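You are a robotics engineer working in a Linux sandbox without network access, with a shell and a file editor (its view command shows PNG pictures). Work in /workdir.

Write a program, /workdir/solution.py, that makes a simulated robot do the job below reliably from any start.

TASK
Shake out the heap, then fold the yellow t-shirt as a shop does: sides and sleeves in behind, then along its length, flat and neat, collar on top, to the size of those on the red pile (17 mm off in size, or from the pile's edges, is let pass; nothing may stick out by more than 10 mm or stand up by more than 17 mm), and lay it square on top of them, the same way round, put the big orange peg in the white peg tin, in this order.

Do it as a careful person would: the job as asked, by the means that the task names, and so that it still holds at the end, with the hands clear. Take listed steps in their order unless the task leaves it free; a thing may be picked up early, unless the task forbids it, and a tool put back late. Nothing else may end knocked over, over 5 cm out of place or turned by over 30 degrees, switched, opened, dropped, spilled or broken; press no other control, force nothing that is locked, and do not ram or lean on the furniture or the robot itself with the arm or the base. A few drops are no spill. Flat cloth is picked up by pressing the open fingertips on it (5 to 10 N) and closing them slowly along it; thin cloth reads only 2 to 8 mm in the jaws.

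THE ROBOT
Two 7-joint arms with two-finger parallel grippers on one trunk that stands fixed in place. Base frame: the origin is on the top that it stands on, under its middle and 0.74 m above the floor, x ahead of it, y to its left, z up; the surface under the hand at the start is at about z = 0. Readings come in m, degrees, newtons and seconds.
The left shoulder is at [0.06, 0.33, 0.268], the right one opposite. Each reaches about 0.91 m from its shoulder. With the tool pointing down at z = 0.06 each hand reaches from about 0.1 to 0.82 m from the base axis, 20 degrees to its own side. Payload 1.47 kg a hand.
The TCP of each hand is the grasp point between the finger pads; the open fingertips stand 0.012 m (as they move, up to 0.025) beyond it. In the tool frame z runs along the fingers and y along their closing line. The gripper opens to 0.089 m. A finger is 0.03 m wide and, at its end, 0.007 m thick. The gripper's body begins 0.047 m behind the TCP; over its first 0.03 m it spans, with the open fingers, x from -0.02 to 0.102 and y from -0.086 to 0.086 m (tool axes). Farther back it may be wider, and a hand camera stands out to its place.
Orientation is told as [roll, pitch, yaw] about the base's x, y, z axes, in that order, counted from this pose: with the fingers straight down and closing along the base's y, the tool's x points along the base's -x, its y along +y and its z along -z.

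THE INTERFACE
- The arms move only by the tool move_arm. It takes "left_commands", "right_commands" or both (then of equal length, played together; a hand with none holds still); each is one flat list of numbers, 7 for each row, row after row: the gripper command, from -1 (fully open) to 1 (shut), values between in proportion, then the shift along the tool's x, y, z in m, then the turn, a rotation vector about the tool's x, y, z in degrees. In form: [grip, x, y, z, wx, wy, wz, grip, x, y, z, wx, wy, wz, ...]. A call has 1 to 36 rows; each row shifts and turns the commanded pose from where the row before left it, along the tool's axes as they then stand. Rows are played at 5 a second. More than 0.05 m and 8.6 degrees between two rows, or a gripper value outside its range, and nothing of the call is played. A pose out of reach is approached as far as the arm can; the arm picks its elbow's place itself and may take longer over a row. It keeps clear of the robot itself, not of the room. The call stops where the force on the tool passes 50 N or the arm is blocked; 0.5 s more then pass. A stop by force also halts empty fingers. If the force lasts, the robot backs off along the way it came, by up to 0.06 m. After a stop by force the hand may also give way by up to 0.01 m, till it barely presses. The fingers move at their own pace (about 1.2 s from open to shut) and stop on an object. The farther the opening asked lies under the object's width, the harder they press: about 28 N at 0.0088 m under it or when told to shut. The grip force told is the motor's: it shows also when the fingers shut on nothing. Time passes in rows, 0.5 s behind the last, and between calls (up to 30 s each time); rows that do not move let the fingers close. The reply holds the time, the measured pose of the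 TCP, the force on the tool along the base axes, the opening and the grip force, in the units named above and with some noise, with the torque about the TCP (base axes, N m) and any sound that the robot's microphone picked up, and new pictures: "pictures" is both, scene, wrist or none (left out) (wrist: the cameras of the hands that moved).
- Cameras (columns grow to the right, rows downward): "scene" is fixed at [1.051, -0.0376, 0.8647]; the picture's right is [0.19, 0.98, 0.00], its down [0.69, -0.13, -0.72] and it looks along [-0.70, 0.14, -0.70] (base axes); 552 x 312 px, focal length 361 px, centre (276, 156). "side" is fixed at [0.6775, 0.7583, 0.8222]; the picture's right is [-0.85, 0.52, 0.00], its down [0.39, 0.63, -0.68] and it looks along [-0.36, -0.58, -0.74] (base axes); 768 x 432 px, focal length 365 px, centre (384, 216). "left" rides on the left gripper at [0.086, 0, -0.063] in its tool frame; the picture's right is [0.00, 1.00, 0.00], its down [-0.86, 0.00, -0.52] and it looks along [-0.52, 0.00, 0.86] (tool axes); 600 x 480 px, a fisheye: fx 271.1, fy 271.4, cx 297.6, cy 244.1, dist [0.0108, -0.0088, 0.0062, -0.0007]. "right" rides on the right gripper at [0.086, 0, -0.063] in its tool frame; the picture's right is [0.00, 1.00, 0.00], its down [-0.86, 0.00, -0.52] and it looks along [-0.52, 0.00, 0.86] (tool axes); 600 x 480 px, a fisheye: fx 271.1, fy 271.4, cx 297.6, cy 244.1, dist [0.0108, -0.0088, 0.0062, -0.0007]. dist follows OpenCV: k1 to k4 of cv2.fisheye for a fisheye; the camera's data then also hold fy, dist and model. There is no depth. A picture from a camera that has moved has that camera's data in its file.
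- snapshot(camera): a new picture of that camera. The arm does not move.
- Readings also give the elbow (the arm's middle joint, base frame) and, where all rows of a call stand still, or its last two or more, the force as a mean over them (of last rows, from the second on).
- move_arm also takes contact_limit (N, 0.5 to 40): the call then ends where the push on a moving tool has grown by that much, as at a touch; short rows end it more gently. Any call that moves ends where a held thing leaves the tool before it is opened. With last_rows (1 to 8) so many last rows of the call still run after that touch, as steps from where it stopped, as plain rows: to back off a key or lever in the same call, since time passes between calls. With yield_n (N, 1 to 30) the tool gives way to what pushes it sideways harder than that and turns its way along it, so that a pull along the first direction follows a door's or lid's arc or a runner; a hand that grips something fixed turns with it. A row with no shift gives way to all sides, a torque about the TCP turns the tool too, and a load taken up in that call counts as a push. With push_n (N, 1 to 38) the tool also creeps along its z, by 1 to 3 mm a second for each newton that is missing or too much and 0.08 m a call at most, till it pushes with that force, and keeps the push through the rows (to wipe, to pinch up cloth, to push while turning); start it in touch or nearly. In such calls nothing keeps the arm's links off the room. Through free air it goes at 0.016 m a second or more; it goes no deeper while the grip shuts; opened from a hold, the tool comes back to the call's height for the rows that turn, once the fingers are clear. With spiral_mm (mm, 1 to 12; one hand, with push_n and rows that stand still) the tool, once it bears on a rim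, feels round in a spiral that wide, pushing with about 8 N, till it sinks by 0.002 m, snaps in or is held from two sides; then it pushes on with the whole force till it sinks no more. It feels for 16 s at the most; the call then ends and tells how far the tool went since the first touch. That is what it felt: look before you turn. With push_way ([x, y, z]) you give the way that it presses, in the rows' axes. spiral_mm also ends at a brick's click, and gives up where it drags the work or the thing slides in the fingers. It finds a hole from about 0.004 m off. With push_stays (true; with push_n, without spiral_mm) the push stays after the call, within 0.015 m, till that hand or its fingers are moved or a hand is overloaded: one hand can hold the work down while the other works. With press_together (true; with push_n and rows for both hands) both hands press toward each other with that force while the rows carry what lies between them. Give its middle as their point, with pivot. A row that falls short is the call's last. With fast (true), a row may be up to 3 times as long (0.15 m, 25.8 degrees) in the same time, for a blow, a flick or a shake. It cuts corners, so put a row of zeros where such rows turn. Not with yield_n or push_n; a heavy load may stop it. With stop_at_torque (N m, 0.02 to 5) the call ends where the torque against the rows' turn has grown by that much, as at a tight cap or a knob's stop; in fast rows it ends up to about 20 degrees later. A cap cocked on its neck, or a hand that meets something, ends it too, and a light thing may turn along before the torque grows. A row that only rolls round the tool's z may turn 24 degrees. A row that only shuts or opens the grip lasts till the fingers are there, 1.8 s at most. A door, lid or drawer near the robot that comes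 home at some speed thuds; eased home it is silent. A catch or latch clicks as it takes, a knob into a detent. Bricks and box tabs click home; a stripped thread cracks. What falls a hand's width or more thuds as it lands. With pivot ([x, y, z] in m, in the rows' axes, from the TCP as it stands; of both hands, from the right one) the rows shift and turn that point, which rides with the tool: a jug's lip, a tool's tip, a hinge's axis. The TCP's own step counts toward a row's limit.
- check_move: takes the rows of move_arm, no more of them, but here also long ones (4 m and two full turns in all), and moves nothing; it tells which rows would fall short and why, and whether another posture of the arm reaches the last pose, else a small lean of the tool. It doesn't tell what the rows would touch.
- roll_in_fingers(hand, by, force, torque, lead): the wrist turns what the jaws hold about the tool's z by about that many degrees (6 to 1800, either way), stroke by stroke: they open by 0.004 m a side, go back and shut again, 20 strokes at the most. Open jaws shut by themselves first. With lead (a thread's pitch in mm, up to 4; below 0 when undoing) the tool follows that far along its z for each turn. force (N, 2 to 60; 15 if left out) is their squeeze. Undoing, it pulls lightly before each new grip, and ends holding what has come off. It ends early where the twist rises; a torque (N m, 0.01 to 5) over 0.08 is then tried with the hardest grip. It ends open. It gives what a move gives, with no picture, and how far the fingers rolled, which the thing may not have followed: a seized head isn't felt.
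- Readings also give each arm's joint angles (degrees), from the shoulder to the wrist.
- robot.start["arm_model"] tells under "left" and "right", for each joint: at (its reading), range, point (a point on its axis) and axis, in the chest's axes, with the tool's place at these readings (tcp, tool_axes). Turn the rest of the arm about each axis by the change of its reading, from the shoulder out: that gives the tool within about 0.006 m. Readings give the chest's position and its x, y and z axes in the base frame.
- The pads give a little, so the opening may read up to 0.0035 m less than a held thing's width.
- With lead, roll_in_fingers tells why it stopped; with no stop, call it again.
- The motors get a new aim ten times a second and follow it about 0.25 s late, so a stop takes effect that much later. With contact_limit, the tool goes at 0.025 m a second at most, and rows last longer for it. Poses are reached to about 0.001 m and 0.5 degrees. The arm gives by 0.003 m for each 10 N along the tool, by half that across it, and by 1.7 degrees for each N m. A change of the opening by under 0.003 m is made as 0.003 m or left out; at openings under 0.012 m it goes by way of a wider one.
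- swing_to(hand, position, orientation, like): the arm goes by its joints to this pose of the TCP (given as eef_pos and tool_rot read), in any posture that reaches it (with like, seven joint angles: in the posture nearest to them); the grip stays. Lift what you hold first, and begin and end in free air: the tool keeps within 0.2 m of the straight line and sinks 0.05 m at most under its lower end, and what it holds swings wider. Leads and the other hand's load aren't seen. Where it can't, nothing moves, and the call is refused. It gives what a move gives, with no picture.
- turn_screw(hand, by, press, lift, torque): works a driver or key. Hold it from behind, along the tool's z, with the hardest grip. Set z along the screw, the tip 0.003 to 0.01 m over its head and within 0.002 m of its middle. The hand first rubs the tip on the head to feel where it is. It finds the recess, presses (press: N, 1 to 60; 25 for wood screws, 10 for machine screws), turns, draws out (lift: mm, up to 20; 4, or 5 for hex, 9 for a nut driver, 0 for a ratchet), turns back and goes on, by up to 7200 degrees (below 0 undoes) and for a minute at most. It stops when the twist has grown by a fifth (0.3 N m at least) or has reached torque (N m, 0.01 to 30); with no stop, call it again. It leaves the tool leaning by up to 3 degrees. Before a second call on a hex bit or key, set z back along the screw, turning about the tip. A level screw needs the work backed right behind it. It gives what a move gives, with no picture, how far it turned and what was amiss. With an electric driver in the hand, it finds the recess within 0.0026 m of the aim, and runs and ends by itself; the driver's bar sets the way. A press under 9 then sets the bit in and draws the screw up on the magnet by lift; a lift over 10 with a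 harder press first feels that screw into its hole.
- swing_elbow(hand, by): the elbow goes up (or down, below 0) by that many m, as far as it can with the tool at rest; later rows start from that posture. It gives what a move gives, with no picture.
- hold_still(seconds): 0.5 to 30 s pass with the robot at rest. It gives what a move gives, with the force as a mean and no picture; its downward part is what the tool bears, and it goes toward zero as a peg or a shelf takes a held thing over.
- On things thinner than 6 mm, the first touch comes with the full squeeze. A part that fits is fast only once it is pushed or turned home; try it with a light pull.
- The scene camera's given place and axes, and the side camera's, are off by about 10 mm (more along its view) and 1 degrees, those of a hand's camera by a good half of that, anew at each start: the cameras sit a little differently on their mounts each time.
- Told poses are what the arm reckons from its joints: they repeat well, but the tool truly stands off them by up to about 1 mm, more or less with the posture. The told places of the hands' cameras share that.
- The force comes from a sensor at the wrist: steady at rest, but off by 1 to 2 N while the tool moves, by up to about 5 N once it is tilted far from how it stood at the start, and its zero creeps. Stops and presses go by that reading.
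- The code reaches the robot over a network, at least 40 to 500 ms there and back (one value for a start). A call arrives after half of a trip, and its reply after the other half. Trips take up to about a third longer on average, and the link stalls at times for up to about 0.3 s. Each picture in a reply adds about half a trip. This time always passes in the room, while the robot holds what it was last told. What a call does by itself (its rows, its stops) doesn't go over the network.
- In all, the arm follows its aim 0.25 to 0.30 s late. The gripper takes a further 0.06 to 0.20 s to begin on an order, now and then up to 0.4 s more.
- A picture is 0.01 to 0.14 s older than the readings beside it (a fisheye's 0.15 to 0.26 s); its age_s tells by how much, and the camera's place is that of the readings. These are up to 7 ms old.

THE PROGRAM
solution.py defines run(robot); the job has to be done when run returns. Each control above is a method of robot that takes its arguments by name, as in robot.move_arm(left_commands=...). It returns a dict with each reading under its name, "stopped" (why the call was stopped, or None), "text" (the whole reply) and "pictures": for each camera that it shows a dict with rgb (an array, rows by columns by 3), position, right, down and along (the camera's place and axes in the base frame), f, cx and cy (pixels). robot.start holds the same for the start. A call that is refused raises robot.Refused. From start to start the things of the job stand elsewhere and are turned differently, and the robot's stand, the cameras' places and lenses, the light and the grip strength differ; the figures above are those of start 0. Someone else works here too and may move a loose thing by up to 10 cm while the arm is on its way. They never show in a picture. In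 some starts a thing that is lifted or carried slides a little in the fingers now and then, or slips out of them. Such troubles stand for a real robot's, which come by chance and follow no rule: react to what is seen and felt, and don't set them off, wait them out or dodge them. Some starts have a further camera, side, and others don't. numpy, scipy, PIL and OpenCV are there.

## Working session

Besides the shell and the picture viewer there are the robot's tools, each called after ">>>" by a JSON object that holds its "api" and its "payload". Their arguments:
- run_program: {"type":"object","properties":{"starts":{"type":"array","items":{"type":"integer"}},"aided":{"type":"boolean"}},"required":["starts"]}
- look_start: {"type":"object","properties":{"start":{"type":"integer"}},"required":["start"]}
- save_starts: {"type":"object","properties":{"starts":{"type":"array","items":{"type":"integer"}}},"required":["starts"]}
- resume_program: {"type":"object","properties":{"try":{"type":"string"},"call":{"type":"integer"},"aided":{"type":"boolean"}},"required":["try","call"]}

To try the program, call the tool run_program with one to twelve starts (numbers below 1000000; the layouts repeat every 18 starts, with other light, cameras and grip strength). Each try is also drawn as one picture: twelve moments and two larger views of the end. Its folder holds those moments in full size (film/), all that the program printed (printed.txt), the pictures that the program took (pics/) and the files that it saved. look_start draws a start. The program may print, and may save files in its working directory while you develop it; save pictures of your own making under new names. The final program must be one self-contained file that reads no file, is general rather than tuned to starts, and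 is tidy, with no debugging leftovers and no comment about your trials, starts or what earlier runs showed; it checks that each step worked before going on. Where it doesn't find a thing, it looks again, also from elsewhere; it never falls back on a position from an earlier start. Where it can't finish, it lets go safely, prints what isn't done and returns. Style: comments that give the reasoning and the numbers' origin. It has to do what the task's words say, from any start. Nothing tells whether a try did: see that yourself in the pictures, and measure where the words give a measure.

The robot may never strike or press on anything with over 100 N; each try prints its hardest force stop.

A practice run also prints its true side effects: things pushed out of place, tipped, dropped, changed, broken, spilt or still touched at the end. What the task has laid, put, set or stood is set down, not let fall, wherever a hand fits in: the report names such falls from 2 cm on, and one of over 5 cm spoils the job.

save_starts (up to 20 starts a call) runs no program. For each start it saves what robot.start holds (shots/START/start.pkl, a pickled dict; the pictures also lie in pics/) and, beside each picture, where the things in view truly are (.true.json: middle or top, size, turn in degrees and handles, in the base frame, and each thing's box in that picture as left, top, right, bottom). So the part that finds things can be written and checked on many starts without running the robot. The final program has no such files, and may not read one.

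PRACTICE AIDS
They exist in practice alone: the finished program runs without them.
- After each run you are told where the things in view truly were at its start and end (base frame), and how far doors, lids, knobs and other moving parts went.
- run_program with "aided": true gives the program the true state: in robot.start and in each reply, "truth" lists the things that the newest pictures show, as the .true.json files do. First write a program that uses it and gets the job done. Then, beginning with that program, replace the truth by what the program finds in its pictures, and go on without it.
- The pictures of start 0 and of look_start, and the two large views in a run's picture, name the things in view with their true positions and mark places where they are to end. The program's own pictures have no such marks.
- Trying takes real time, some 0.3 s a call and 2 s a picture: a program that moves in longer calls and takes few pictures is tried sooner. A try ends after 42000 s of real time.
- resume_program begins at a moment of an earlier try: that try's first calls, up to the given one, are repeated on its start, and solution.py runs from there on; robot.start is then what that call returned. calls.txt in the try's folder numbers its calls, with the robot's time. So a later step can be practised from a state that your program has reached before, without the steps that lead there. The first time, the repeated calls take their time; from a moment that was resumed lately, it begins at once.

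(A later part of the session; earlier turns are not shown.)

>>> {"api": "run_program", "payload": {"starts": [349,354,352,358,348,353], "aided": true}}

```text
start 349: the program ran to its end; ended at 171 s after 58 calls; force stops 0; side effects: none; picture: runs/032_start349/film.png
truly, at the start (base frame, m): yellow t-shirt middle [0.564, 0.561, 0.032], its own corners (two of the hem, then the upper outer ends) [[0.485, 0.558, 0.001], [0.557, 0.565, 0.001], [0.612, 0.462, 0.001], [0.511, 0.639, 0.001]], the middle of its top edge [0.648, 0.537, 0.005], 21% lying open; big orange peg middle [0.259, -0.231, 0.008], turned 14.0 degrees; white peg tin top [0.331, -0.358, 0.004], turned -178.0 degrees; folded red t-shirt middle [0.291, 0.521, 0.031], turned -82.0 degrees; white peg tin middle [0.331, -0.358, 0.03], turned -88.0 degrees; folded red t-shirt middle [0.284, 0.526, 0.01], turned -85.0 degrees; teal swim shorts middle [0.545, -0.37, 0.031], its own corners (two of the hem, then the upper outer ends) [[0.502, -0.339, 0.001], [0.532, -0.451, 0.001], [0.578, -0.412, 0.004], [0.599, -0.378, 0.001]], the middle of its top edge [0.655, -0.394, 0.02], 24% lying open
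truly, at the end (base frame, m): yellow t-shirt middle [0.564, 0.561, 0.032], its own corners (two of the hem, then the upper outer ends) [[0.485, 0.558, 0.001], [0.557, 0.565, 0.001], [0.612, 0.462, 0.001], [0.511, 0.639, 0.001]], the middle of its top edge [0.648, 0.537, 0.005], 21% lying open; big orange peg middle [0.331, -0.356, 0.012], turned -90.0 degrees; white peg tin top [0.331, -0.359, 0.004], turned -178.0 degrees; white peg tin middle [0.331, -0.359, 0.03], turned -88.0 degrees; folded red t-shirt middle [0.291, 0.521, 0.031], turned -82.0 degrees; teal swim shorts middle [0.545, -0.37, 0.031], its own corners (two of the hem, then the upper outer ends) [[0.502, -0.339, 0.001], [0.532, -0.451, 0.001], [0.578, -0.412, 0.004], [0.599, -0.378, 0.001]], the middle of its top edge [0.655, -0.394, 0.02], 24% lying open; folded red t-shirt middle [0.284, 0.526, 0.01], turned -85.0 degrees
placed r 0.054 rel 88
result True
real 456 calls 58

start 354: the program ran to its end; ended at 116 s after 46 calls; force stops 0; side effects: none; picture: runs/032_start354/film.png
truly, at the start (base frame, m): yellow t-shirt middle [0.559, 0.18, 0.032], its own corners (two of the hem, then the upper outer ends) [[0.48, 0.173, 0.001], [0.552, 0.184, 0.001], [0.612, 0.084, 0.001], [0.501, 0.255, 0.001]], the middle of its top edge [0.643, 0.161, 0.005], 21% lying open; big orange peg middle [0.26, -0.538, 0.008], turned -23.0 degrees; white peg tin top [0.298, -0.67, 0.004], turned -124.0 degrees; folded red t-shirt middle [0.301, 0.196, 0.031], turned -77.0 degrees; folded red t-shirt middle [0.293, 0.2, 0.01], turned -79.0 degrees; orange hand towel middle [0.79, -0.147, 0.573], its own corners [[0.786, 0.002, 0.428], [0.772, -0.292, 0.423], [0.793, -0.296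, 0.432], [0.798, 0.001, 0.427]], 5% lying open; white peg tin middle [0.298, -0.67, 0.03], turned -34.0 degrees
truly, at the end (base frame, m): yellow t-shirt middle [0.559, 0.18, 0.032], its own corners (two of the hem, then the upper outer ends) [[0.48, 0.173, 0.001], [0.552, 0.184, 0.001], [0.612, 0.084, 0.001], [0.501, 0.255, 0.001]], the middle of its top edge [0.643, 0.161, 0.005], 21% lying open; big orange peg middle [0.299, -0.668, 0.012], turned -88.0 degrees; white peg tin top [0.298, -0.67, 0.004], turned -124.0 degrees; white peg tin middle [0.298, -0.67, 0.03], turned -34.0 degrees; folded red t-shirt middle [0.301, 0.196, 0.031], turned -77.0 degrees; folded red t-shirt middle [0.293, 0.2, 0.01], turned -79.0 degrees; teal swim shorts middle [0.545, -0.67, 0.031], its own corners (two of the hem, then the upper outer ends) [[0.502, -0.639, 0.001], [0.532, -0.751, 0.001], [0.578, -0.712, 0.004], [0.599, -0.678, 0.001]], the middle of its top edge [0.655, -0.694, 0.02], 24% lying open
placed r 0.079 rel 138
result True
real 333 calls 46

start 352: the program ran to its end; ended at 56 s after 17 calls; force stops 0; side effects: none; picture: runs/032_start352/film.png
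truly, at the start (base frame, m): yellow t-shirt middle [0.442, 0.66, 0.032], its own corners (two of the hem, then the upper outer ends) [[0.364, 0.646, 0.001], [0.435, 0.663, 0.001], [0.503, 0.569, 0.001], [0.378, 0.73, 0.001]], the middle of its top edge [0.528, 0.648, 0.005], 20% lying open; big orange peg middle [0.155, -0.18, 0.008], turned -3.0 degrees; white peg tin top [0.266, -0.276, 0.004], turned 161.0 degrees; orange hand towel middle [0.69, 0.252, 0.573], its own corners [[0.686, 0.401, 0.428], [0.672, 0.108, 0.423], [0.693, 0.104, 0.432], [0.698, 0.401, 0.427]], 5% lying open; teal swim shorts middle [0.445, -0.27, 0.031], its own corners (two of the hem, then the upper outer ends) [[0.402, -0.239, 0.001], [0.431, -0.351, 0.001], [0.478, -0.313, 0.004], [0.499, -0.278, 0.001]], the middle of its top edge [0.555, -0.294, 0.02], 24% lying open
truly, at the end (base frame, m): yellow t-shirt middle [0.442, 0.66, 0.032], its own corners (two of the hem, then the upper outer ends) [[0.364, 0.646, 0.001], [0.435, 0.663, 0.001], [0.503, 0.569, 0.001], [0.378, 0.73, 0.001]], the middle of its top edge [0.528, 0.648, 0.005], 20% lying open; big orange peg middle [0.12, -0.23, 0.008], turned -7.0 degrees; white peg tin top [0.266, -0.276, 0.004], turned 161.0 degrees; white peg tin middle [0.266, -0.276, 0.03], turned -109.0 degrees; teal swim shorts middle [0.445, -0.27, 0.031], its own corners (two of the hem, then the upper outer ends) [[0.402, -0.239, 0.001], [0.431, -0.351, 0.001], [0.478, -0.313, 0.004], [0.499, -0.278, 0.001]], the middle of its top edge [0.555, -0.294, 0.02], 24% lying open; folded red t-shirt middle [0.168, 0.646, 0.031], turned -90.0 degrees; folded red t-shirt middle [0.162, 0.651, 0.01], turned -93.0 degrees
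on.py", line 1571, in main
    move = j.take_peg(hand, tin)
  File "solution.py", line 1464, in take_peg
    raise Setback("the peg is not in the hand")
<run_path>.Setback: the peg is not in the hand

real 177 calls 17

start 358: the program ran to its end; ended at 160 s after 66 calls; force stops 2, the hardest at 50 N; side effects: none; picture: runs/032_start358/film.png
truly, at the start (base frame, m): yellow t-shirt middle [0.605, 0.315, 0.032], its own corners (two of the hem, then the upper outer ends) [[0.527, 0.329, 0.001], [0.599, 0.32, 0.001], [0.631, 0.208, 0.001], [0.569, 0.402, 0.001]], the middle of its top edge [0.682, 0.274, 0.005], 21% lying open; big orange peg middle [0.296, -0.533, 0.008], turned -4.0 degrees; white peg tin top [0.433, -0.628, 0.004], turned -176.0 degrees; folded red t-shirt middle [0.318, 0.299, 0.031], turned -89.0 degrees; white peg tin middle [0.433, -0.628, 0.03], turned -86.0 degrees; folded red t-shirt middle [0.311, 0.305, 0.01], turned -91.0 degrees; teal swim shorts middle [0.595, -0.621, 0.031], its own corners (two of the hem, then the upper outer ends) [[0.552, -0.589, 0.001], [0.581, -0.701, 0.001], [0.628, -0.663, 0.004], [0.648, -0.629, 0.001]], the middle of its top edge [0.705, -0.644, 0.02], 24% lying open
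truly, at the end (base frame, m): yellow t-shirt middle [0.605, 0.315, 0.032], its own corners (two of the hem, then the upper outer ends) [[0.527, 0.329, 0.001], [0.599, 0.32, 0.001], [0.631, 0.208, 0.001], [0.569, 0.402, 0.001]], the middle of its top edge [0.682, 0.274, 0.005], 21% lying open; big orange peg middle [0.434, -0.625, 0.011], turned 90.0 degrees; white peg tin top [0.433, -0.628, 0.004], turned -176.0 degrees; white peg tin middle [0.433, -0.628, 0.03], turned -86.0 degrees; teal swim shorts middle [0.576, -0.599, 0.024], its own corners (two of the hem, then the upper outer ends) [[0.538, -0.569, 0.001], [0.585, -0.702, 0.001], [0.612, -0.65, 0.004], [0.63, -0.616, 0.001]], the middle of its top edge [0.692, -0.619, 0.025], 26% lying open; folded red t-shirt middle [0.318, 0.299, 0.031], turned -89.0 degrees; folded red t-shirt middle [0.311, 0.305, 0.01], turned -91.0 degrees
placed r 0.084 rel 2
result True
real 721 calls 66

start 348: the program ran to its end; ended at 109 s after 40 calls; force stops 0; side effects: none; picture: runs/032_start348/film.png
truly, at the start (base frame, m): yellow t-shirt middle [0.579, 0.568, 0.032], its own corners (two of the hem, then the upper outer ends) [[0.5, 0.558, 0.001], [0.572, 0.571, 0.001], [0.635, 0.473, 0.001], [0.519, 0.641, 0.001]], the middle of its top edge [0.664, 0.551, 0.005], 21% lying open; big orange peg middle [0.312, -0.164, 0.008], turned -1.0 degrees; white peg tin top [0.39, -0.268, 0.004], turned 177.0 degrees; folded red t-shirt middle [0.359, 0.661, 0.031], turned -92.0 degrees; folded red t-shirt middle [0.353, 0.667, 0.01], turned -95.0 degrees; teal swim shorts middle [0.595, -0.271, 0.031], its own corners (two of the hem, then the upper outer ends) [[0.552, -0.239, 0.001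], [0.581, -0.351, 0.001], [0.628, -0.313, 0.004], [0.649, -0.279, 0.001]], the middle of its top edge [0.705, -0.294, 0.02], 24% lying open; white peg tin middle [0.39, -0.268, 0.03], turned -93.0 degrees
truly, at the end (base frame, m): yellow t-shirt middle [0.579, 0.568, 0.032], its own corners (two of the hem, then the upper outer ends) [[0.5, 0.558, 0.001], [0.572, 0.571, 0.001], [0.635, 0.473, 0.001], [0.519, 0.641, 0.001]], the middle of its top edge [0.664, 0.551, 0.005], 21% lying open; big orange peg middle [0.391, -0.273, 0.012], turned 94.0 degrees; white peg tin top [0.39, -0.271, 0.004], turned 177.0 degrees; white peg tin middle [0.39, -0.271, 0.03], turned -93.0 degrees; teal swim shorts middle [0.591, -0.269, 0.026], its own corners (two of the hem, then the upper outer ends) [[0.552, -0.239, 0.001], [0.581, -0.351, 0.001], [0.628, -0.313, 0.004], [0.648, -0.278, 0.001]], the middle of its top edge [0.703, -0.292, 0.025], 25% lying open; folded red t-shirt middle [0.359, 0.661, 0.031], turned -92.0 degrees; folded red t-shirt middle [0.353, 0.667, 0.01], turned -95.0 degrees
placed r 0.107 rel 78
result True
real 487 calls 40

start 353: the program ran to its end; ended at 146 s after 57 calls; force stops 0; side effects: none; picture: runs/032_start353/film.png
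truly, at the start (base frame, m): yellow t-shirt middle [0.585, 0.316, 0.032], its own corners (two of the hem, then the upper outer ends) [[0.507, 0.331, 0.001], [0.579, 0.321, 0.001], [0.61, 0.209, 0.001], [0.55, 0.404, 0.001]], the middle of its top edge [0.661, 0.274, 0.005], 21% lying open; big orange peg middle [0.298, -0.511, 0.008], turned -9.0 degrees; white peg tin top [0.368, -0.626, 0.004], turned 142.0 degrees; folded red t-shirt middle [0.345, 0.264, 0.031], turned -94.0 degrees; folded red t-shirt middle [0.339, 0.27, 0.01], turned -96.0 degrees; white peg tin middle [0.368, -0.626, 0.03], turned -128.0 degrees
truly, at the end (base frame, m): yellow t-shirt middle [0.585, 0.316, 0.032], its own corners (two of the hem, then the upper outer ends) [[0.507, 0.331, 0.001], [0.579, 0.321, 0.001], [0.61, 0.209, 0.001], [0.55, 0.404, 0.001]], the middle of its top edge [0.661, 0.274, 0.005], 21% lying open; big orange peg middle [0.386, -0.605, 0.012], turned -91.0 degrees; white peg tin top [0.386, -0.608, 0.004], turned 134.0 degrees; white peg tin middle [0.386, -0.608, 0.03], turned -136.0 degrees; folded red t-shirt middle [0.345, 0.264, 0.031], turned -94.0 degrees; folded red t-shirt middle [0.339, 0.27, 0.01], turned -96.0 degrees; teal swim shorts middle [0.595, -0.62, 0.031], its own corners (two of the hem, then the upper outer ends) [[0.552, -0.589, 0.001], [0.582, -0.701, 0.001], [0.628, -0.662, 0.004], [0.649, -0.628, 0.001]], the middle of its top edge [0.705, -0.644, 0.02], 24% lying open
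placed r 0.074 rel 121
result True
real 415 calls 57
```

```bash
cd /workdir; grep -v KEEP runs/032_start358/log.txt | sed -n '/SAY placed/,$p' | cut -c1-200 | head -120
```

```text
SAY placed r 0.084 rel 2
#28 move_ search/views_of t=79.3 (+1.8) real 5 
      r [ 0.435 -0.609  0.26 ] yaw -90 lean [  0. -22.] F [0.1, -0.1, -0.1] o 0.0887 q [-30, -11, 3, 124, -22, 58, 72]
      Y corners [[0.625, 0.19, 0.008], [0.692, 0.25, 0.002], [0.558, 0.428, 0.003], [0.518, 0.387, 0.004]] own [[0.527, 0.329, 0.001], [0.599, 0.32, 0.001], [0.631, 0.208, 0.001], [0.569, 0.402, 0.001
      R [0.318, 0.299, 0.031] -89.0
      R [0.311, 0.305, 0.01] -91.0
#29 move_ search/views_of t=80.7 (+1.4) real 5 
      r [ 0.465 -0.538  0.22 ] yaw -90 lean [ -0. -30.] F [0.0, -0.4, 0.0] o 0.0887 q [-26, -10, 12, 130, -33, 56, 94]
      Y corners [[0.625, 0.19, 0.008], [0.692, 0.25, 0.002], [0.558, 0.428, 0.003], [0.518, 0.387, 0.004]] own [[0.527, 0.329, 0.001], [0.599, 0.32, 0.001], [0.631, 0.208, 0.001], [0.569, 0.402, 0.001
      R [0.318, 0.299, 0.031] -89.0
      R [0.311, 0.305, 0.01] -91.0
#30 move_ search/views_of t=82.1 (+1.4) real 5 
      r [ 0.477 -0.534  0.26 ] yaw -90 lean [  0. -22.] F [0.1, -0.1, -0.1] o 0.0887 q [-26, -9, 10, 121, -22, 63, 82]
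      Y corners [[0.625, 0.19, 0.008], [0.692, 0.25, 0.002], [0.558, 0.428, 0.003], [0.518, 0.387, 0.004]] own [[0.527, 0.329, 0.001], [0.599, 0.32, 0.001], [0.631, 0.208, 0.001], [0.569, 0.402, 0.001
      R [0.318, 0.299, 0.031] -89.0
      R [0.311, 0.305, 0.01] -91.0
#31 move_ search/views_of t=83.5 (+1.4) real 4 
      r [ 0.506 -0.466  0.22 ] yaw -90 lean [  0. -30.] F [-0.1, -0.3, 0.1] o 0.0887 q [-21, -3, 18, 123, -32, 63, 103]
      Y corners [[0.625, 0.19, 0.008], [0.692, 0.25, 0.002], [0.558, 0.428, 0.003], [0.518, 0.387, 0.004]] own [[0.527, 0.329, 0.001], [0.599, 0.32, 0.001], [0.631, 0.208, 0.001], [0.569, 0.402, 0.001
      R [0.318, 0.299, 0.031] -89.0
      R [0.311, 0.305, 0.01] -91.0
#32 move_ draw_peg_clear/grip_on_table t=86.0 (+2.5) real 6 
      r [ 0.48  -0.553  0.071] yaw -121 lean [-0. -0.] F [0.5, 0.0, -0.2] o 0.0887 q [-33, 12, 5, 126, -2, 42, 95]
#33 move_ draw_peg_clear/grip_on_table t=89.2 (+3.2) real 28 
      r [ 0.481 -0.552  0.003] yaw -121 lean [-0.  0.] F [0.3, 0.0, 0.4] o 0.0887 q [-32, 21, 4, 127, -3, 32, 95]
#34 move_ take_peg/draw_peg_clear t=92.3 (+3.1) real 44 stopped in row 5 (right hand): the force on the tool passed its limit at 50 N (the readings are from after the stop); the commanded pose is now 
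      r [ 0.491 -0.538  0.007] yaw -121 lean [-0. -0.] F [-0.6, -0.6, 3.1] o 0.0155 q [-32, 20, 6, 127, -4, 33, 99]
      > stops so far: 1, the hardest at 50 N
      > stopped in row 5 (right hand): the force on the tool passed its limit at 50 N (the readings are from after the stop); the commanded pose is now the measured one
Trying again, since stopped in row 5 (right hand): the force on the tool passed its limit at 50 N (the readings are from after the stop); the commanded pose is now the measured one.
#35 move_ attempt/let_go t=93.6 (+1.3) real 19 
      l [0.36  0.3   0.267] yaw 90 lean [0. 0.] F [0.0, 0.1, 0.2] o 0.0887 q [4, -35, 1, 138, 1, 77, 95]
      r [ 0.491 -0.537  0.013] yaw -121 lean [0. 0.] F [0.1, 0.0, -0.1] o 0.0887 q [-32, 20, 6, 127, -4, 34, 98]
      > stops so far: 1, the hardest at 50 N
#36 move_ attempt/let_go t=94.8 (+1.2) real 15 
      l [0.36  0.3   0.267] yaw 90 lean [-0. -0.] F [0.1, 0.0, 0.2] o 0.0887 q [4, -35, 1, 138, 1, 77, 95]
      r [ 0.491 -0.537  0.15 ] yaw -121 lean [0. 0.] F [0.2, 0.0, -0.4] o 0.0887 q [-32, 5, 6, 120, 0, 55, 96]
      > stops so far: 1, the hardest at 50 N
#37 move_ search/views_of t=96.8 (+2.0) real 16 
      r [ 0.435 -0.608  0.26 ] yaw -90 lean [  0. -22.] F [0.3, -0.1, 0.1] o 0.0887 q [-32, -11, 5, 124, -22, 58, 72]
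      > stops so far: 1, the hardest at 50 N
      Y corners [[0.625, 0.19, 0.008], [0.692, 0.25, 0.002], [0.558, 0.428, 0.003], [0.518, 0.387, 0.004]] own [[0.527, 0.329, 0.001], [0.599, 0.32, 0.001], [0.631, 0.208, 0.001], [0.569, 0.402, 0.001
      R [0.318, 0.299, 0.031] -89.0
      R [0.311, 0.305, 0.01] -91.0
#38 move_ search/views_of t=98.3 (+1.5) real 4 
      r [ 0.465 -0.538  0.22 ] yaw -90 lean [ -0. -30.] F [0.1, -0.3, 0.2] o 0.0887 q [-28, -10, 14, 130, -33, 56, 94]
      > stops so far: 1, the hardest at 50 N
      Y corners [[0.625, 0.19, 0.008], [0.692, 0.25, 0.002], [0.558, 0.428, 0.003], [0.518, 0.387, 0.004]] own [[0.527, 0.329, 0.001], [0.599, 0.32, 0.001], [0.631, 0.208, 0.001], [0.569, 0.402, 0.001
      R [0.318, 0.299, 0.031] -89.0
      R [0.311, 0.305, 0.01] -91.0
#39 move_ search/views_of t=99.9 (+1.6) real 5 
      r [ 0.502 -0.498  0.26 ] yaw -90 lean [  0. -22.] F [0.3, -0.3, 0.2] o 0.0887 q [-26, -6, 15, 117, -22, 66, 88]
      > stops so far: 1, the hardest at 50 N
      Y corners [[0.625, 0.19, 0.008], [0.692, 0.25, 0.002], [0.558, 0.428, 0.003], [0.518, 0.387, 0.004]] own [[0.527, 0.329, 0.001], [0.599, 0.32, 0.001], [0.631, 0.208, 0.001], [0.569, 0.402, 0.001
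      R [0.318, 0.299, 0.031] -89.0
      R [0.311, 0.305, 0.01] -91.0
#40 move_ search/views_of t=101.3 (+1.4) real 5 
      r [ 0.531 -0.427  0.22 ] yaw -90 lean [ -0. -30.] F [0.2, -0.2, 0.2] o 0.0887 q [-20, 2, 22, 116, -33, 67, 107]
      > stops so far: 1, the hardest at 50 N
      Y corners [[0.625, 0.19, 0.008], [0.692, 0.25, 0.002], [0.558, 0.428, 0.003], [0.518, 0.387, 0.004]] own [[0.527, 0.329, 0.001], [0.599, 0.32, 0.001], [0.631, 0.208, 0.001], [0.569, 0.402, 0.001
      R [0.318, 0.299, 0.031] -89.0
      R [0.311, 0.305, 0.01] -91.0
#41 swing raise_elbow/swing t=103.0 (+1.7) real 3 
      r [ 0.531 -0.427  0.22 ] yaw -90 lean [ -0. -30.] F [0.2, -0.1, 0.4] o 0.0887 q [15, 2, -13, 117, -32, 67, 107]
      > stops so far: 1, the hardest at 50 N
#42 move_ draw_peg_clear/grip_on_table t=105.8 (+2.8) real 6 
      r [ 0.487 -0.537  0.07 ] yaw -119 lean [ 0. -0.] F [0.4, 0.0, 0.2] o 0.0887 q [-2, 13, -24, 126, 8, 42, 88]
      > stops so far: 1, the hardest at 50 N
#43 move_ draw_peg_clear/grip_on_table t=109.8 (+4.0) real 45 
      r [ 0.485 -0.537  0.003] yaw -119 lean [ 0. -0.] F [0.7, 0.5, 0.9] o 0.0887 q [-2, 22, -23, 128, 16, 33, 82]
      > stops so far: 1, the hardest at 50 N
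#44 move_ take_peg/draw_peg_clear t=116.1 (+6.3) real 100 stopped in row 5 (right hand): the force on the tool passed its limit at 50 N (the readings are from after the stop); the commanded pose is no
      r [ 0.496 -0.531  0.013] yaw -119 lean [-0. -1.] F [-0.2, 0.3, -0.7] o 0.0075 q [0, 22, -24, 126, 14, 34, 85]
      > stops so far: 2, the hardest at 50 N
      > stopped in row 5 (right hand): the force on the tool passed its limit at 50 N (the readings are from after the stop); the commanded pose is now the measured one
Trying again, since stopped in row 5 (right hand): the force on the tool passed its limit at 50 N (the readings are from after the stop); the commanded pose is now the measured one.
#45 move_ attempt/let_go t=117.3 (+1.2) real 14 
      l [0.36  0.3   0.272] yaw 90 lean [0. 0.] F [0.1, 0.0, 0.2] o 0.0887 q [4, -35, 1, 137, 1, 78, 95]
      r [ 0.497 -0.532  0.02 ] yaw -119 lean [ 1. -0.] F [-0.1, 0.2, -0.2] o 0.0765 q [-1, 21, -24, 126, 15, 35, 84]
      > stops so far: 2, the hardest at 50 N
#46 move_ attempt/let_go t=118.6 (+1.3) real 15 
      l [0.36  0.3   0.272] yaw 90 lean [0. 0.] F [0.1, -0.3, 0.2] o 0.0887 q [4, -35, 1, 137, 1, 78, 95]
      r [ 0.498 -0.532  0.151] yaw -120 lean [0. 0.] F [1.0, -0.4, 0.3] o 0.0887 q [3, 6, -28, 119, 4, 55, 92]
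      > stops so far: 2, the hardest at 50 N
#47 move_ search/views_of t=120.5 (+1.9) real 8 
      r [ 0.434 -0.608  0.259] yaw -90 lean [  0. -22.] F [0.2, 0.0, 0.2] o 0.0887 q [2, -13, -27, 124, -29, 61, 78]
      > stops so far: 2, the hardest at 50 N
      Y corners [[0.625, 0.19, 0.008], [0.692, 0.25, 0.002], [0.558, 0.428, 0.003], [0.518, 0.387, 0.004]] own [[0.527, 0.329, 0.001], [0.599, 0.32, 0.001], [0.631, 0.208, 0.001], [0.569, 0.402, 0.001
      R [0.318, 0.299, 0.031] -89.0
      R [0.311, 0.305, 0.01] -91.0
#48 move_ search/views_of t=122.0 (+1.5) real 4 
      r [ 0.465 -0.538  0.22 ] yaw -90 lean [ -0. -30.] F [0.1, -0.1, 0.5] o 0.0887 q [5, -10, -17, 129, -38, 59, 98]
      > stops so far: 2, the hardest at 50 N
      Y corners [[0.625, 0.19, 0.008], [0.692, 0.25, 0.002], [0.558, 0.428, 0.003], [0.518, 0.387, 0.004]] own [[0.527, 0.329, 0.001], [0.599, 0.32, 0.001], [0.631, 0.208, 0.001], [0.569, 0.402, 0.001
      R [0.318, 0.299, 0.031] -89.0
      R [0.311, 0.305, 0.01] -91.0
#49 move_ search/views_of t=123.6 (+1.6) real 4 
      r [ 0.498 -0.495  0.26 ] yaw -90 lean [ -0. -22.] F [0.3, -0.2, 0.3] o 0.0887 q [7, -6, -16, 118, -26, 67, 91]
      > stops so far: 2, the hardest at 50 N
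      Y corners [[0.625, 0.19, 0.008], [0.692, 0.25, 0.002], [0.558, 0.428, 0.003], [0.518, 0.387, 0.004]] own [[0.527, 0.329, 0.001], [0.599, 0.32, 0.001], [0.631, 0.208, 0.001], [0.569, 0.402, 0.001
      R [0.318, 0.299, 0.031] -89.0
      R [0.311, 0.305, 0.01] -91.0
#50 move_ search/views_of t=125.0 (+1.4) real 4 
      r [ 0.528 -0.426  0.22 ] yaw -90 lean [  0. -30.] F [-0.1, -0.2, 0.0] o 0.0887 q [12, 1, -9, 117, -33, 67, 107]
      > stops so far: 2, the hardest at 50 N
      Y corners [[0.625, 0.19, 0.008], [0.692, 0.25, 0.002], [0.558, 0.428, 0.003], [0.518, 0.387, 0.004]] own [[0.527, 0.329, 0.001], [0.599, 0.32, 0.001], [0.631, 0.208, 0.001], [0.569, 0.402, 0.001
      R [0.318, 0.299, 0.031] -89.0
      R [0.311, 0.305, 0.01] -91.0
#51 move_ draw_peg_clear/grip_on_table t=127.1 (+2.1) real 4 
      r [ 0.437 -0.528  0.071] yaw -92 lean [ 0. -0.] F [0.4, -0.1, -0.1] o 0.0887 q [-1, 4, -26, 137, 3, 40, 62]
      > stops so far: 2, the hardest at 50 N
#52 move_ draw_peg_clear/grip_on_table t=130.4 (+3.3) real 10 
      r [ 0.437 -0.527  0.002] yaw -91 lean [ 0. -0.] F [0.5, -0.1, -0.4] o 0.0887 q [-4, 15, -23, 138, 12, 28, 55]
      > stops so far: 2, the hardest at 50 N
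#53 move_ take_peg/draw_peg_clear t=135.1 (+4.7) real 21 
      r [ 0.437 -0.499  0.124] yaw -92 lean [0. 0.] F [0.3, -0.1, -0.1] o 0.0887 q [2, -5, -26, 136, -3, 49, 70]
      > stops so far: 2, the hardest at 50 N
#54 move_ search/views_of t=136.7 (+1.6) real 5 
      r [ 0.438 -0.479  0.26 ] yaw -90 lean [  0. -22.] F [0.0, -0.2, 0.1] o 0.0887 q [6, -19, -13, 129, -28, 69, 93]
      > stops so far: 2, the hardest at 50 N
```

```bash
cd /workdir; for s in 349 353; do echo == $s; grep -v KEEP runs/032_start$s/log.txt | sed -n '/SAY placed/,$p' | grep -v '^      [YR] '| cut -c1-170 | head -75; done
```

```text
== 349
SAY placed r 0.054 rel 88
#38 move_ search/views_of t=117.0 (+2.3) real 5 
      r [ 0.332 -0.338  0.26 ] yaw -90 lean [  0. -22.] F [-0.3, -0.5, 0.3] o 0.0889 q [29, -39, -8, 142, -25, 86, 117]
#39 move_ search/views_of t=119.1 (+2.1) real 5 
      r [ 0.362 -0.267  0.22 ] yaw -90 lean [ -0. -30.] F [-0.4, -0.6, 0.0] o 0.0889 q [31, -20, 1, 136, -25, 82, 130]
#40 move_ search/views_of t=121.3 (+2.2) real 5 
      r [ 0.334 -0.284  0.26 ] yaw -90 lean [  0. -22.] F [-0.1, -0.2, 0.1] o 0.0889 q [33, -33, -4, 138, -21, 86, 123]
#41 move_ search/views_of t=123.3 (+2.0) real 5 
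      r [ 0.364 -0.215  0.22 ] yaw -90 lean [ -0. -30.] F [-0.1, -0.2, -0.1] o 0.0889 q [34, -13, 4, 130, -22, 84, 135]
#42 move_ draw_peg_clear/grip_on_table t=125.7 (+2.4) real 4 
      r [ 0.333 -0.306  0.071] yaw -91 lean [-0. -0.] F [-0.3, -0.6, 0.1] o 0.0889 q [26, -28, -24, 166, -17, 42, 108]
#43 move_ draw_peg_clear/grip_on_table t=129.4 (+3.7) real 7 
      r [ 0.333 -0.305  0.003] yaw -91 lean [0. 0.] F [0.1, -0.4, -0.3] o 0.0889 q [29, -11, -27, 168, -13, 22, 105]
#44 move_ take_peg/draw_peg_clear t=132.2 (+2.8) real 7 
      r [ 0.333 -0.229  0.004] yaw -91 lean [0. 0.] F [-0.4, -0.4, 0.1] o 0.0686 q [37, -7, -18, 165, -6, 22, 115]
#45 move_ take_peg/draw_peg_clear t=134.8 (+2.6) real 5 
      r [ 0.334 -0.229  0.124] yaw -91 lean [0. 0.] F [0.1, -0.5, 0.2] o 0.0889 q [36, -31, -16, 158, -10, 52, 120]
#46 move_ search/views_of t=136.8 (+2.0) real 5 
      r [ 0.334 -0.208  0.26 ] yaw -90 lean [  0. -22.] F [-0.3, -0.2, -0.2] o 0.0889 q [39, -24, 0, 131, -17, 87, 132]
#47 move_ search/views_of t=138.8 (+2.0) real 5 
      r [ 0.365 -0.139  0.22 ] yaw -90 lean [ -0. -30.] F [-0.3, -0.3, 0.0] o 0.0889 q [40, -3, 6, 119, -20, 87, 141]
#48 move_ put_peg_away/take_peg t=142.8 (+4.0) real 9 
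      r [ 0.336 -0.226  0.11 ] yaw 4 lean [ 0. -0.] F [-0.1, -0.4, 0.0] o 0.0398 q [45, -30, -25, 159, -17, 50, 30]
#49 move_ take_peg/grip_on_table t=144.5 (+1.7) real 4 
      r [ 0.334 -0.229  0.07 ] yaw -0 lean [-0. -0.] F [0.0, -0.3, -0.5] o 0.0398 q [44, -23, -26, 162, -16, 40, 32]
#50 move_ take_peg/grip_on_table t=148.1 (+3.6) real 9 
      r [ 0.334 -0.227  0.003] yaw -0 lean [0. 0.] F [-0.2, -0.3, 0.3] o 0.0398 q [48, -7, -30, 165, -9, 22, 27]
#51 move_ put_peg_away/take_peg t=150.5 (+2.4) real 8 
      r [ 0.335 -0.227  0.086] yaw 0 lean [-0. -0.] F [-0.2, -0.4, -0.4] o 0.0156 q [45, -26, -27, 161, -17, 44, 33]
#52 move_ attempt/put_peg_away t=154.2 (+3.7) real 12 
      r [ 0.332 -0.273  0.085] yaw -90 lean [ -0. -25.] F [-0.6, -0.1, -0.1] o 0.0156 q [28, -16, 0, 155, -26, 56, 137]
#53 move_ attempt/put_peg_away t=157.1 (+2.9) real 8 
      r [ 0.331 -0.357  0.073] yaw -90 lean [ 0. -0.] F [0.2, -0.2, -0.3] o 0.0156 q [20, -30, -29, 166, -21, 43, 100]
#54 move_ attempt/put_peg_away t=160.9 (+3.8) real 12 stopped in row 2 (right hand): the force on the tool changed by as much as was asked; the commanded pose now lies on
      r [ 0.331 -0.357  0.011] yaw -90 lean [-0.  0.] F [-0.3, -0.4, 0.2] o 0.0156 q [22, -14, -33, 168, -18, 25, 97]
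      > stopped in row 2 (right hand): the force on the tool changed by as much as was asked; the commanded pose now lies on the row's line, as far along as the tool got
#55 move_ attempt/put_peg_away t=163.5 (+2.6) real 6 
      r [ 0.33  -0.358  0.162] yaw -90 lean [-0. -0.] F [-0.3, -0.4, -0.5] o 0.0257 q [19, -42, -23, 157, -17, 64, 99]
#56 move_ search/views_of t=166.3 (+2.8) real 7 
      r [ 0.331 -0.339  0.26 ] yaw -90 lean [  0. -22.] F [-0.2, -0.5, -0.3] o 0.0889 q [21, -39, -2, 142, -22, 84, 113]
#57 move_ search/views_of t=168.3 (+2.0) real 6 
      r [ 0.36  -0.268  0.219] yaw -90 lean [ -0. -30.] F [-0.3, -0.3, -0.3] o 0.0889 q [22, -21, 9, 137, -23, 81, 128]
SAY result True
#58 move_ _run_code/let_go t=170.3 (+2.0) real 4 
      l [0.36  0.38  0.266] yaw 90 lean [-0. -0.] F [-0.3, 0.3, -0.3] o 0.0889 q [16, -37, -19, 137, -12, 78, 92]
      r [ 0.361 -0.268  0.226] yaw -90 lean [ -0. -30.] F [-0.4, -0.4, -0.7] o 0.0889 q [22, -21, 9, 136, -22, 82, 127]
== 353
SAY placed r 0.074 rel 121
#27 move_ search/views_of t=72.4 (+1.5) real 5 
      r [ 0.37  -0.606  0.26 ] yaw -90 lean [  0. -22.] F [-0.2, 0.1, -0.4] o 0.0889 q [-14, -23, -16, 134, -29, 61, 74]
#28 move_ search/views_of t=73.9 (+1.5) real 6 
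      r [ 0.401 -0.535  0.22 ] yaw -90 lean [ -0. -30.] F [-0.8, -0.1, -0.7] o 0.0889 q [-12, -22, -3, 141, -36, 58, 94]
#29 move_ search/views_of t=75.7 (+1.8) real 6 
      r [ 0.301 -0.631  0.26 ] yaw -90 lean [  0. -22.] F [-0.7, 0.3, -0.5] o 0.0889 q [-18, -34, -20, 141, -33, 61, 68]
#30 move_ search/views_of t=77.2 (+1.5) real 5 
      r [ 0.331 -0.561  0.22 ] yaw -90 lean [ -0. -30.] F [-1.0, 0.0, -0.4] o 0.0889 q [-16, -35, -7, 151, -38, 58, 88]
#31 move_ draw_peg_clear/grip_on_table t=79.6 (+2.4) real 5 
      r [ 0.315 -0.608  0.165] yaw -35 lean [  0. -15.] F [-0.6, -0.1, -0.7] o 0.0889 q [-6, -28, -34, 148, -35, 51, 18]
#32 move_ draw_peg_clear/grip_on_table t=81.8 (+2.2) real 5 
      r [ 0.298 -0.654  0.07 ] yaw 20 lean [-0.  0.] F [0.7, 0.1, 0.6] o 0.0889 q [37, -8, -91, 141, -12, 40, -64]
#33 move_ draw_peg_clear/grip_on_table t=85.1 (+3.3) real 8 
      r [ 0.297 -0.653  0.003] yaw 20 lean [ 0. -0.] F [-0.1, 0.1, 0.0] o 0.0889 q [65, -20, -122, 142, -35, 31, -48]
#34 move_ take_peg/draw_peg_clear t=90.1 (+5.0) real 11 
      r [ 0.256 -0.668  0.124] yaw 20 lean [ 0. -0.] F [0.4, 0.5, -0.5] o 0.0889 q [5, -20, -63, 140, -23, 51, -62]
#35 move_ search/views_of t=94.0 (+3.9) real 10 
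      r [ 0.257 -0.647  0.26 ] yaw -90 lean [  0. -22.] F [-0.7, 0.2, -0.7] o 0.0889 q [-32, -37, -15, 145, -29, 58, 57]
#36 move_ search/views_of t=95.5 (+1.5) real 5 
      r [ 0.286 -0.578  0.22 ] yaw -90 lean [ -0. -30.] F [-0.9, 0.8, -0.5] o 0.0889 q [-31, -43, 0, 158, -33, 54, 76]
#37 move_ put_peg_away/take_peg t=99.4 (+3.9) real 10 
      r [ 0.282 -0.66   0.11 ] yaw 19 lean [0. 0.] F [0.4, 0.9, 0.1] o 0.0405 q [3, -11, -59, 140, -13, 47, -65]
#38 move_ take_peg/grip_on_table t=100.5 (+1.1) real 2 
      r [ 0.28  -0.661  0.07 ] yaw 16 lean [0. 0.] F [0.1, -0.3, 0.0] o 0.0405 q [6, -1, -63, 142, -2, 39, -72]
#39 move_ take_peg/grip_on_table t=103.8 (+3.3) real 7 
      r [ 0.281 -0.663  0.002] yaw 16 lean [ 0. -0.] F [0.3, 0.1, -0.3] o 0.0405 q [-2, 17, -51, 143, 28, 29, -93]
#40 move_ put_peg_away/take_peg t=105.9 (+2.1) real 4 
      r [ 0.281 -0.662  0.084] yaw 17 lean [-0. -0.] F [-0.5, -0.4, 0.2] o 0.0088 q [12, -7, -68, 141, -10, 42, -65]
Trying again, since the peg is not in the hand.
#41 move_ attempt/let_go t=107.1 (+1.2) real 3 
      l [0.36  0.301 0.266] yaw 90 lean [0. 0.] F [-0.3, -0.1, -0.4] o 0.0889 q [4, -36, 1, 138, 0, 77, 95]
      r [ 0.282 -0.662  0.091] yaw 17 lean [-0. -0.] F [-0.2, -0.1, -0.2] o 0.0348 q [11, -8, -67, 141, -11, 43, -64]
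#42 move_ attempt/let_go t=108.1 (+1.0) real 2 
      l [0.36  0.3   0.266] yaw 90 lean [-0. -0.] F [-0.1, -0.4, -0.5] o 0.0889 q [4, -35, 1, 138, 1, 77, 95]
      r [ 0.282 -0.663  0.15 ] yaw 17 lean [0. 0.] F [0.1, -0.2, 0.0] o 0.0348 q [5, -18, -59, 136, -19, 56, -58]
#43 move_ search/views_of t=111.8 (+3.7) real 8 
      r [ 0.379 -0.603  0.259] yaw -90 lean [ -0. -22.] F [-0.5, 0.4, -0.3] o 0.0889 q [-16, -22, -13, 133, -28, 60, 74]
#44 move_ search/views_of t=113.3 (+1.5) real 4 
      r [ 0.408 -0.534  0.22 ] yaw -90 lean [ -0. -30.] F [-1.0, -0.3, -1.0] o 0.0889 q [-14, -21, -1, 141, -36, 57, 94]
#45 move_ search/views_of t=115.4 (+2.1) real 5 
      r [ 0.28  -0.641  0.26 ] yaw -90 lean [  0. -22.] F [-0.7, 0.0, -0.4] o 0.0889 q [-20, -36, -22, 143, -34, 61, 65]
#46 move_ search/views_of t=116.9 (+1.5) real 5 
      r [ 0.311 -0.57   0.22 ] yaw -90 lean [ -0. -30.] F [-0.9, -0.2, -0.5] o 0.0889 q [-19, -39, -7, 154, -38, 57, 84]
#47 move_ put_peg_away/take_peg t=120.8 (+3.9) real 9 
      r [ 0.276 -0.581  0.11 ] yaw 23 lean [0. 0.] F [0.1, 0.2, -0.2] o 0.04 q [11, -36, -59, 150, -37, 56, -43]
#48 move_ take_peg/grip_on_table t=121.9 (+1.1) real 2 
      r [ 0.275 -0.582  0.071] yaw 23 lean [-0. -0.] F [0.0, -0.3, -0.3] o 0.04 q [14, -30, -66, 153, -39, 47, -43]
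#49 move_ take_peg/grip_on_table t=125.3 (+3.4) real 6 
      r [ 0.275 -0.581  0.003] yaw 23 lean [ 0. -0.] F [0.1, -0.1, -0.1] o 0.04 q [39, -16, -95, 156, -36, 27, -46]
#50 move_ put_peg_away/take_peg t=127.6 (+2.3) real 5 
      r [ 0.276 -0.581  0.085] yaw 23 lean [0. 0.] F [0.4, -0.8, 0.1] o 0.0156 q [12, -32, -63, 152, -38, 50, -44]
#51 move_ attempt/put_peg_away t=131.4 (+3.8) real 11 
      r [ 0.387 -0.523  0.085] yaw -90 lean [  0. -25.] F [-0.9, 0.2, -0.6] o 0.0156 q [-3, -10, -17, 152, -47, 38, 107]
#52 move_ attempt/put_peg_away t=133.7 (+2.3) real 7 
      r [ 0.386 -0.607  0.072] yaw -90 lean [0. 0.] F [0.2, 0.2, -0.1] o 0.0156 q [-6, 5, -34, 136, 4, 40, 47]
#53 move_ attempt/put_peg_away t=137.4 (+3.7) real 11 stopped in row 2 (right hand): the force on the tool changed by as much as was asked; the commanded pose now lies on
      r [ 0.385 -0.607  0.006] yaw -90 lean [0. 0.] F [0.7, -0.6, 0.3] o 0.0156 q [-6, 16, -33, 137, 18, 30, 37]
      > stopped in row 2 (right hand): the force on the tool changed by as much as was asked; the commanded pose now lies on the row's line, as far along as the tool got
#54 move_ attempt/put_peg_away t=139.9 (+2.5) real 8 
      r [ 0.386 -0.607  0.156] yaw -90 lean [0. 0.] F [-0.4, 0.6, -0.3] o 0.0264 q [-2, -6, -38, 130, -4, 54, 53]
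#55 move_ search/views_of t=142.1 (+2.2) real 6 
      r [ 0.386 -0.588  0.26 ] yaw -90 lean [ -0. -22.] F [-0.5, 0.2, -0.6] o 0.0889 q [-4, -23, -20, 133, -32, 63, 79]
#56 move_ search/views_of t=144.4 (+2.3) real 6 
      r [ 0.415 -0.518  0.22 ] yaw -90 lean [  0. -30.] F [-0.8, 0.1, -0.5] o 0.0889 q [-2, -20, -9, 139, -38, 60, 99]
SAY result True
#57 move_ _run_code/let_go t=145.9 (+1.5) real 3 
      l [0.359 0.3   0.272] yaw 90 lean [-0. -0.] F [-0.3, -0.5, -0.6] o 0.0889 q [4, -35, 1, 137, 1, 78, 95]
      r [ 0.415 -0.518  0.226] yaw -90 lean [ -0. -30.] F [-0.7, 0.2, -1.0] o 0.0889 q [-2, -20, -8, 138, -38, 62, 98]
```

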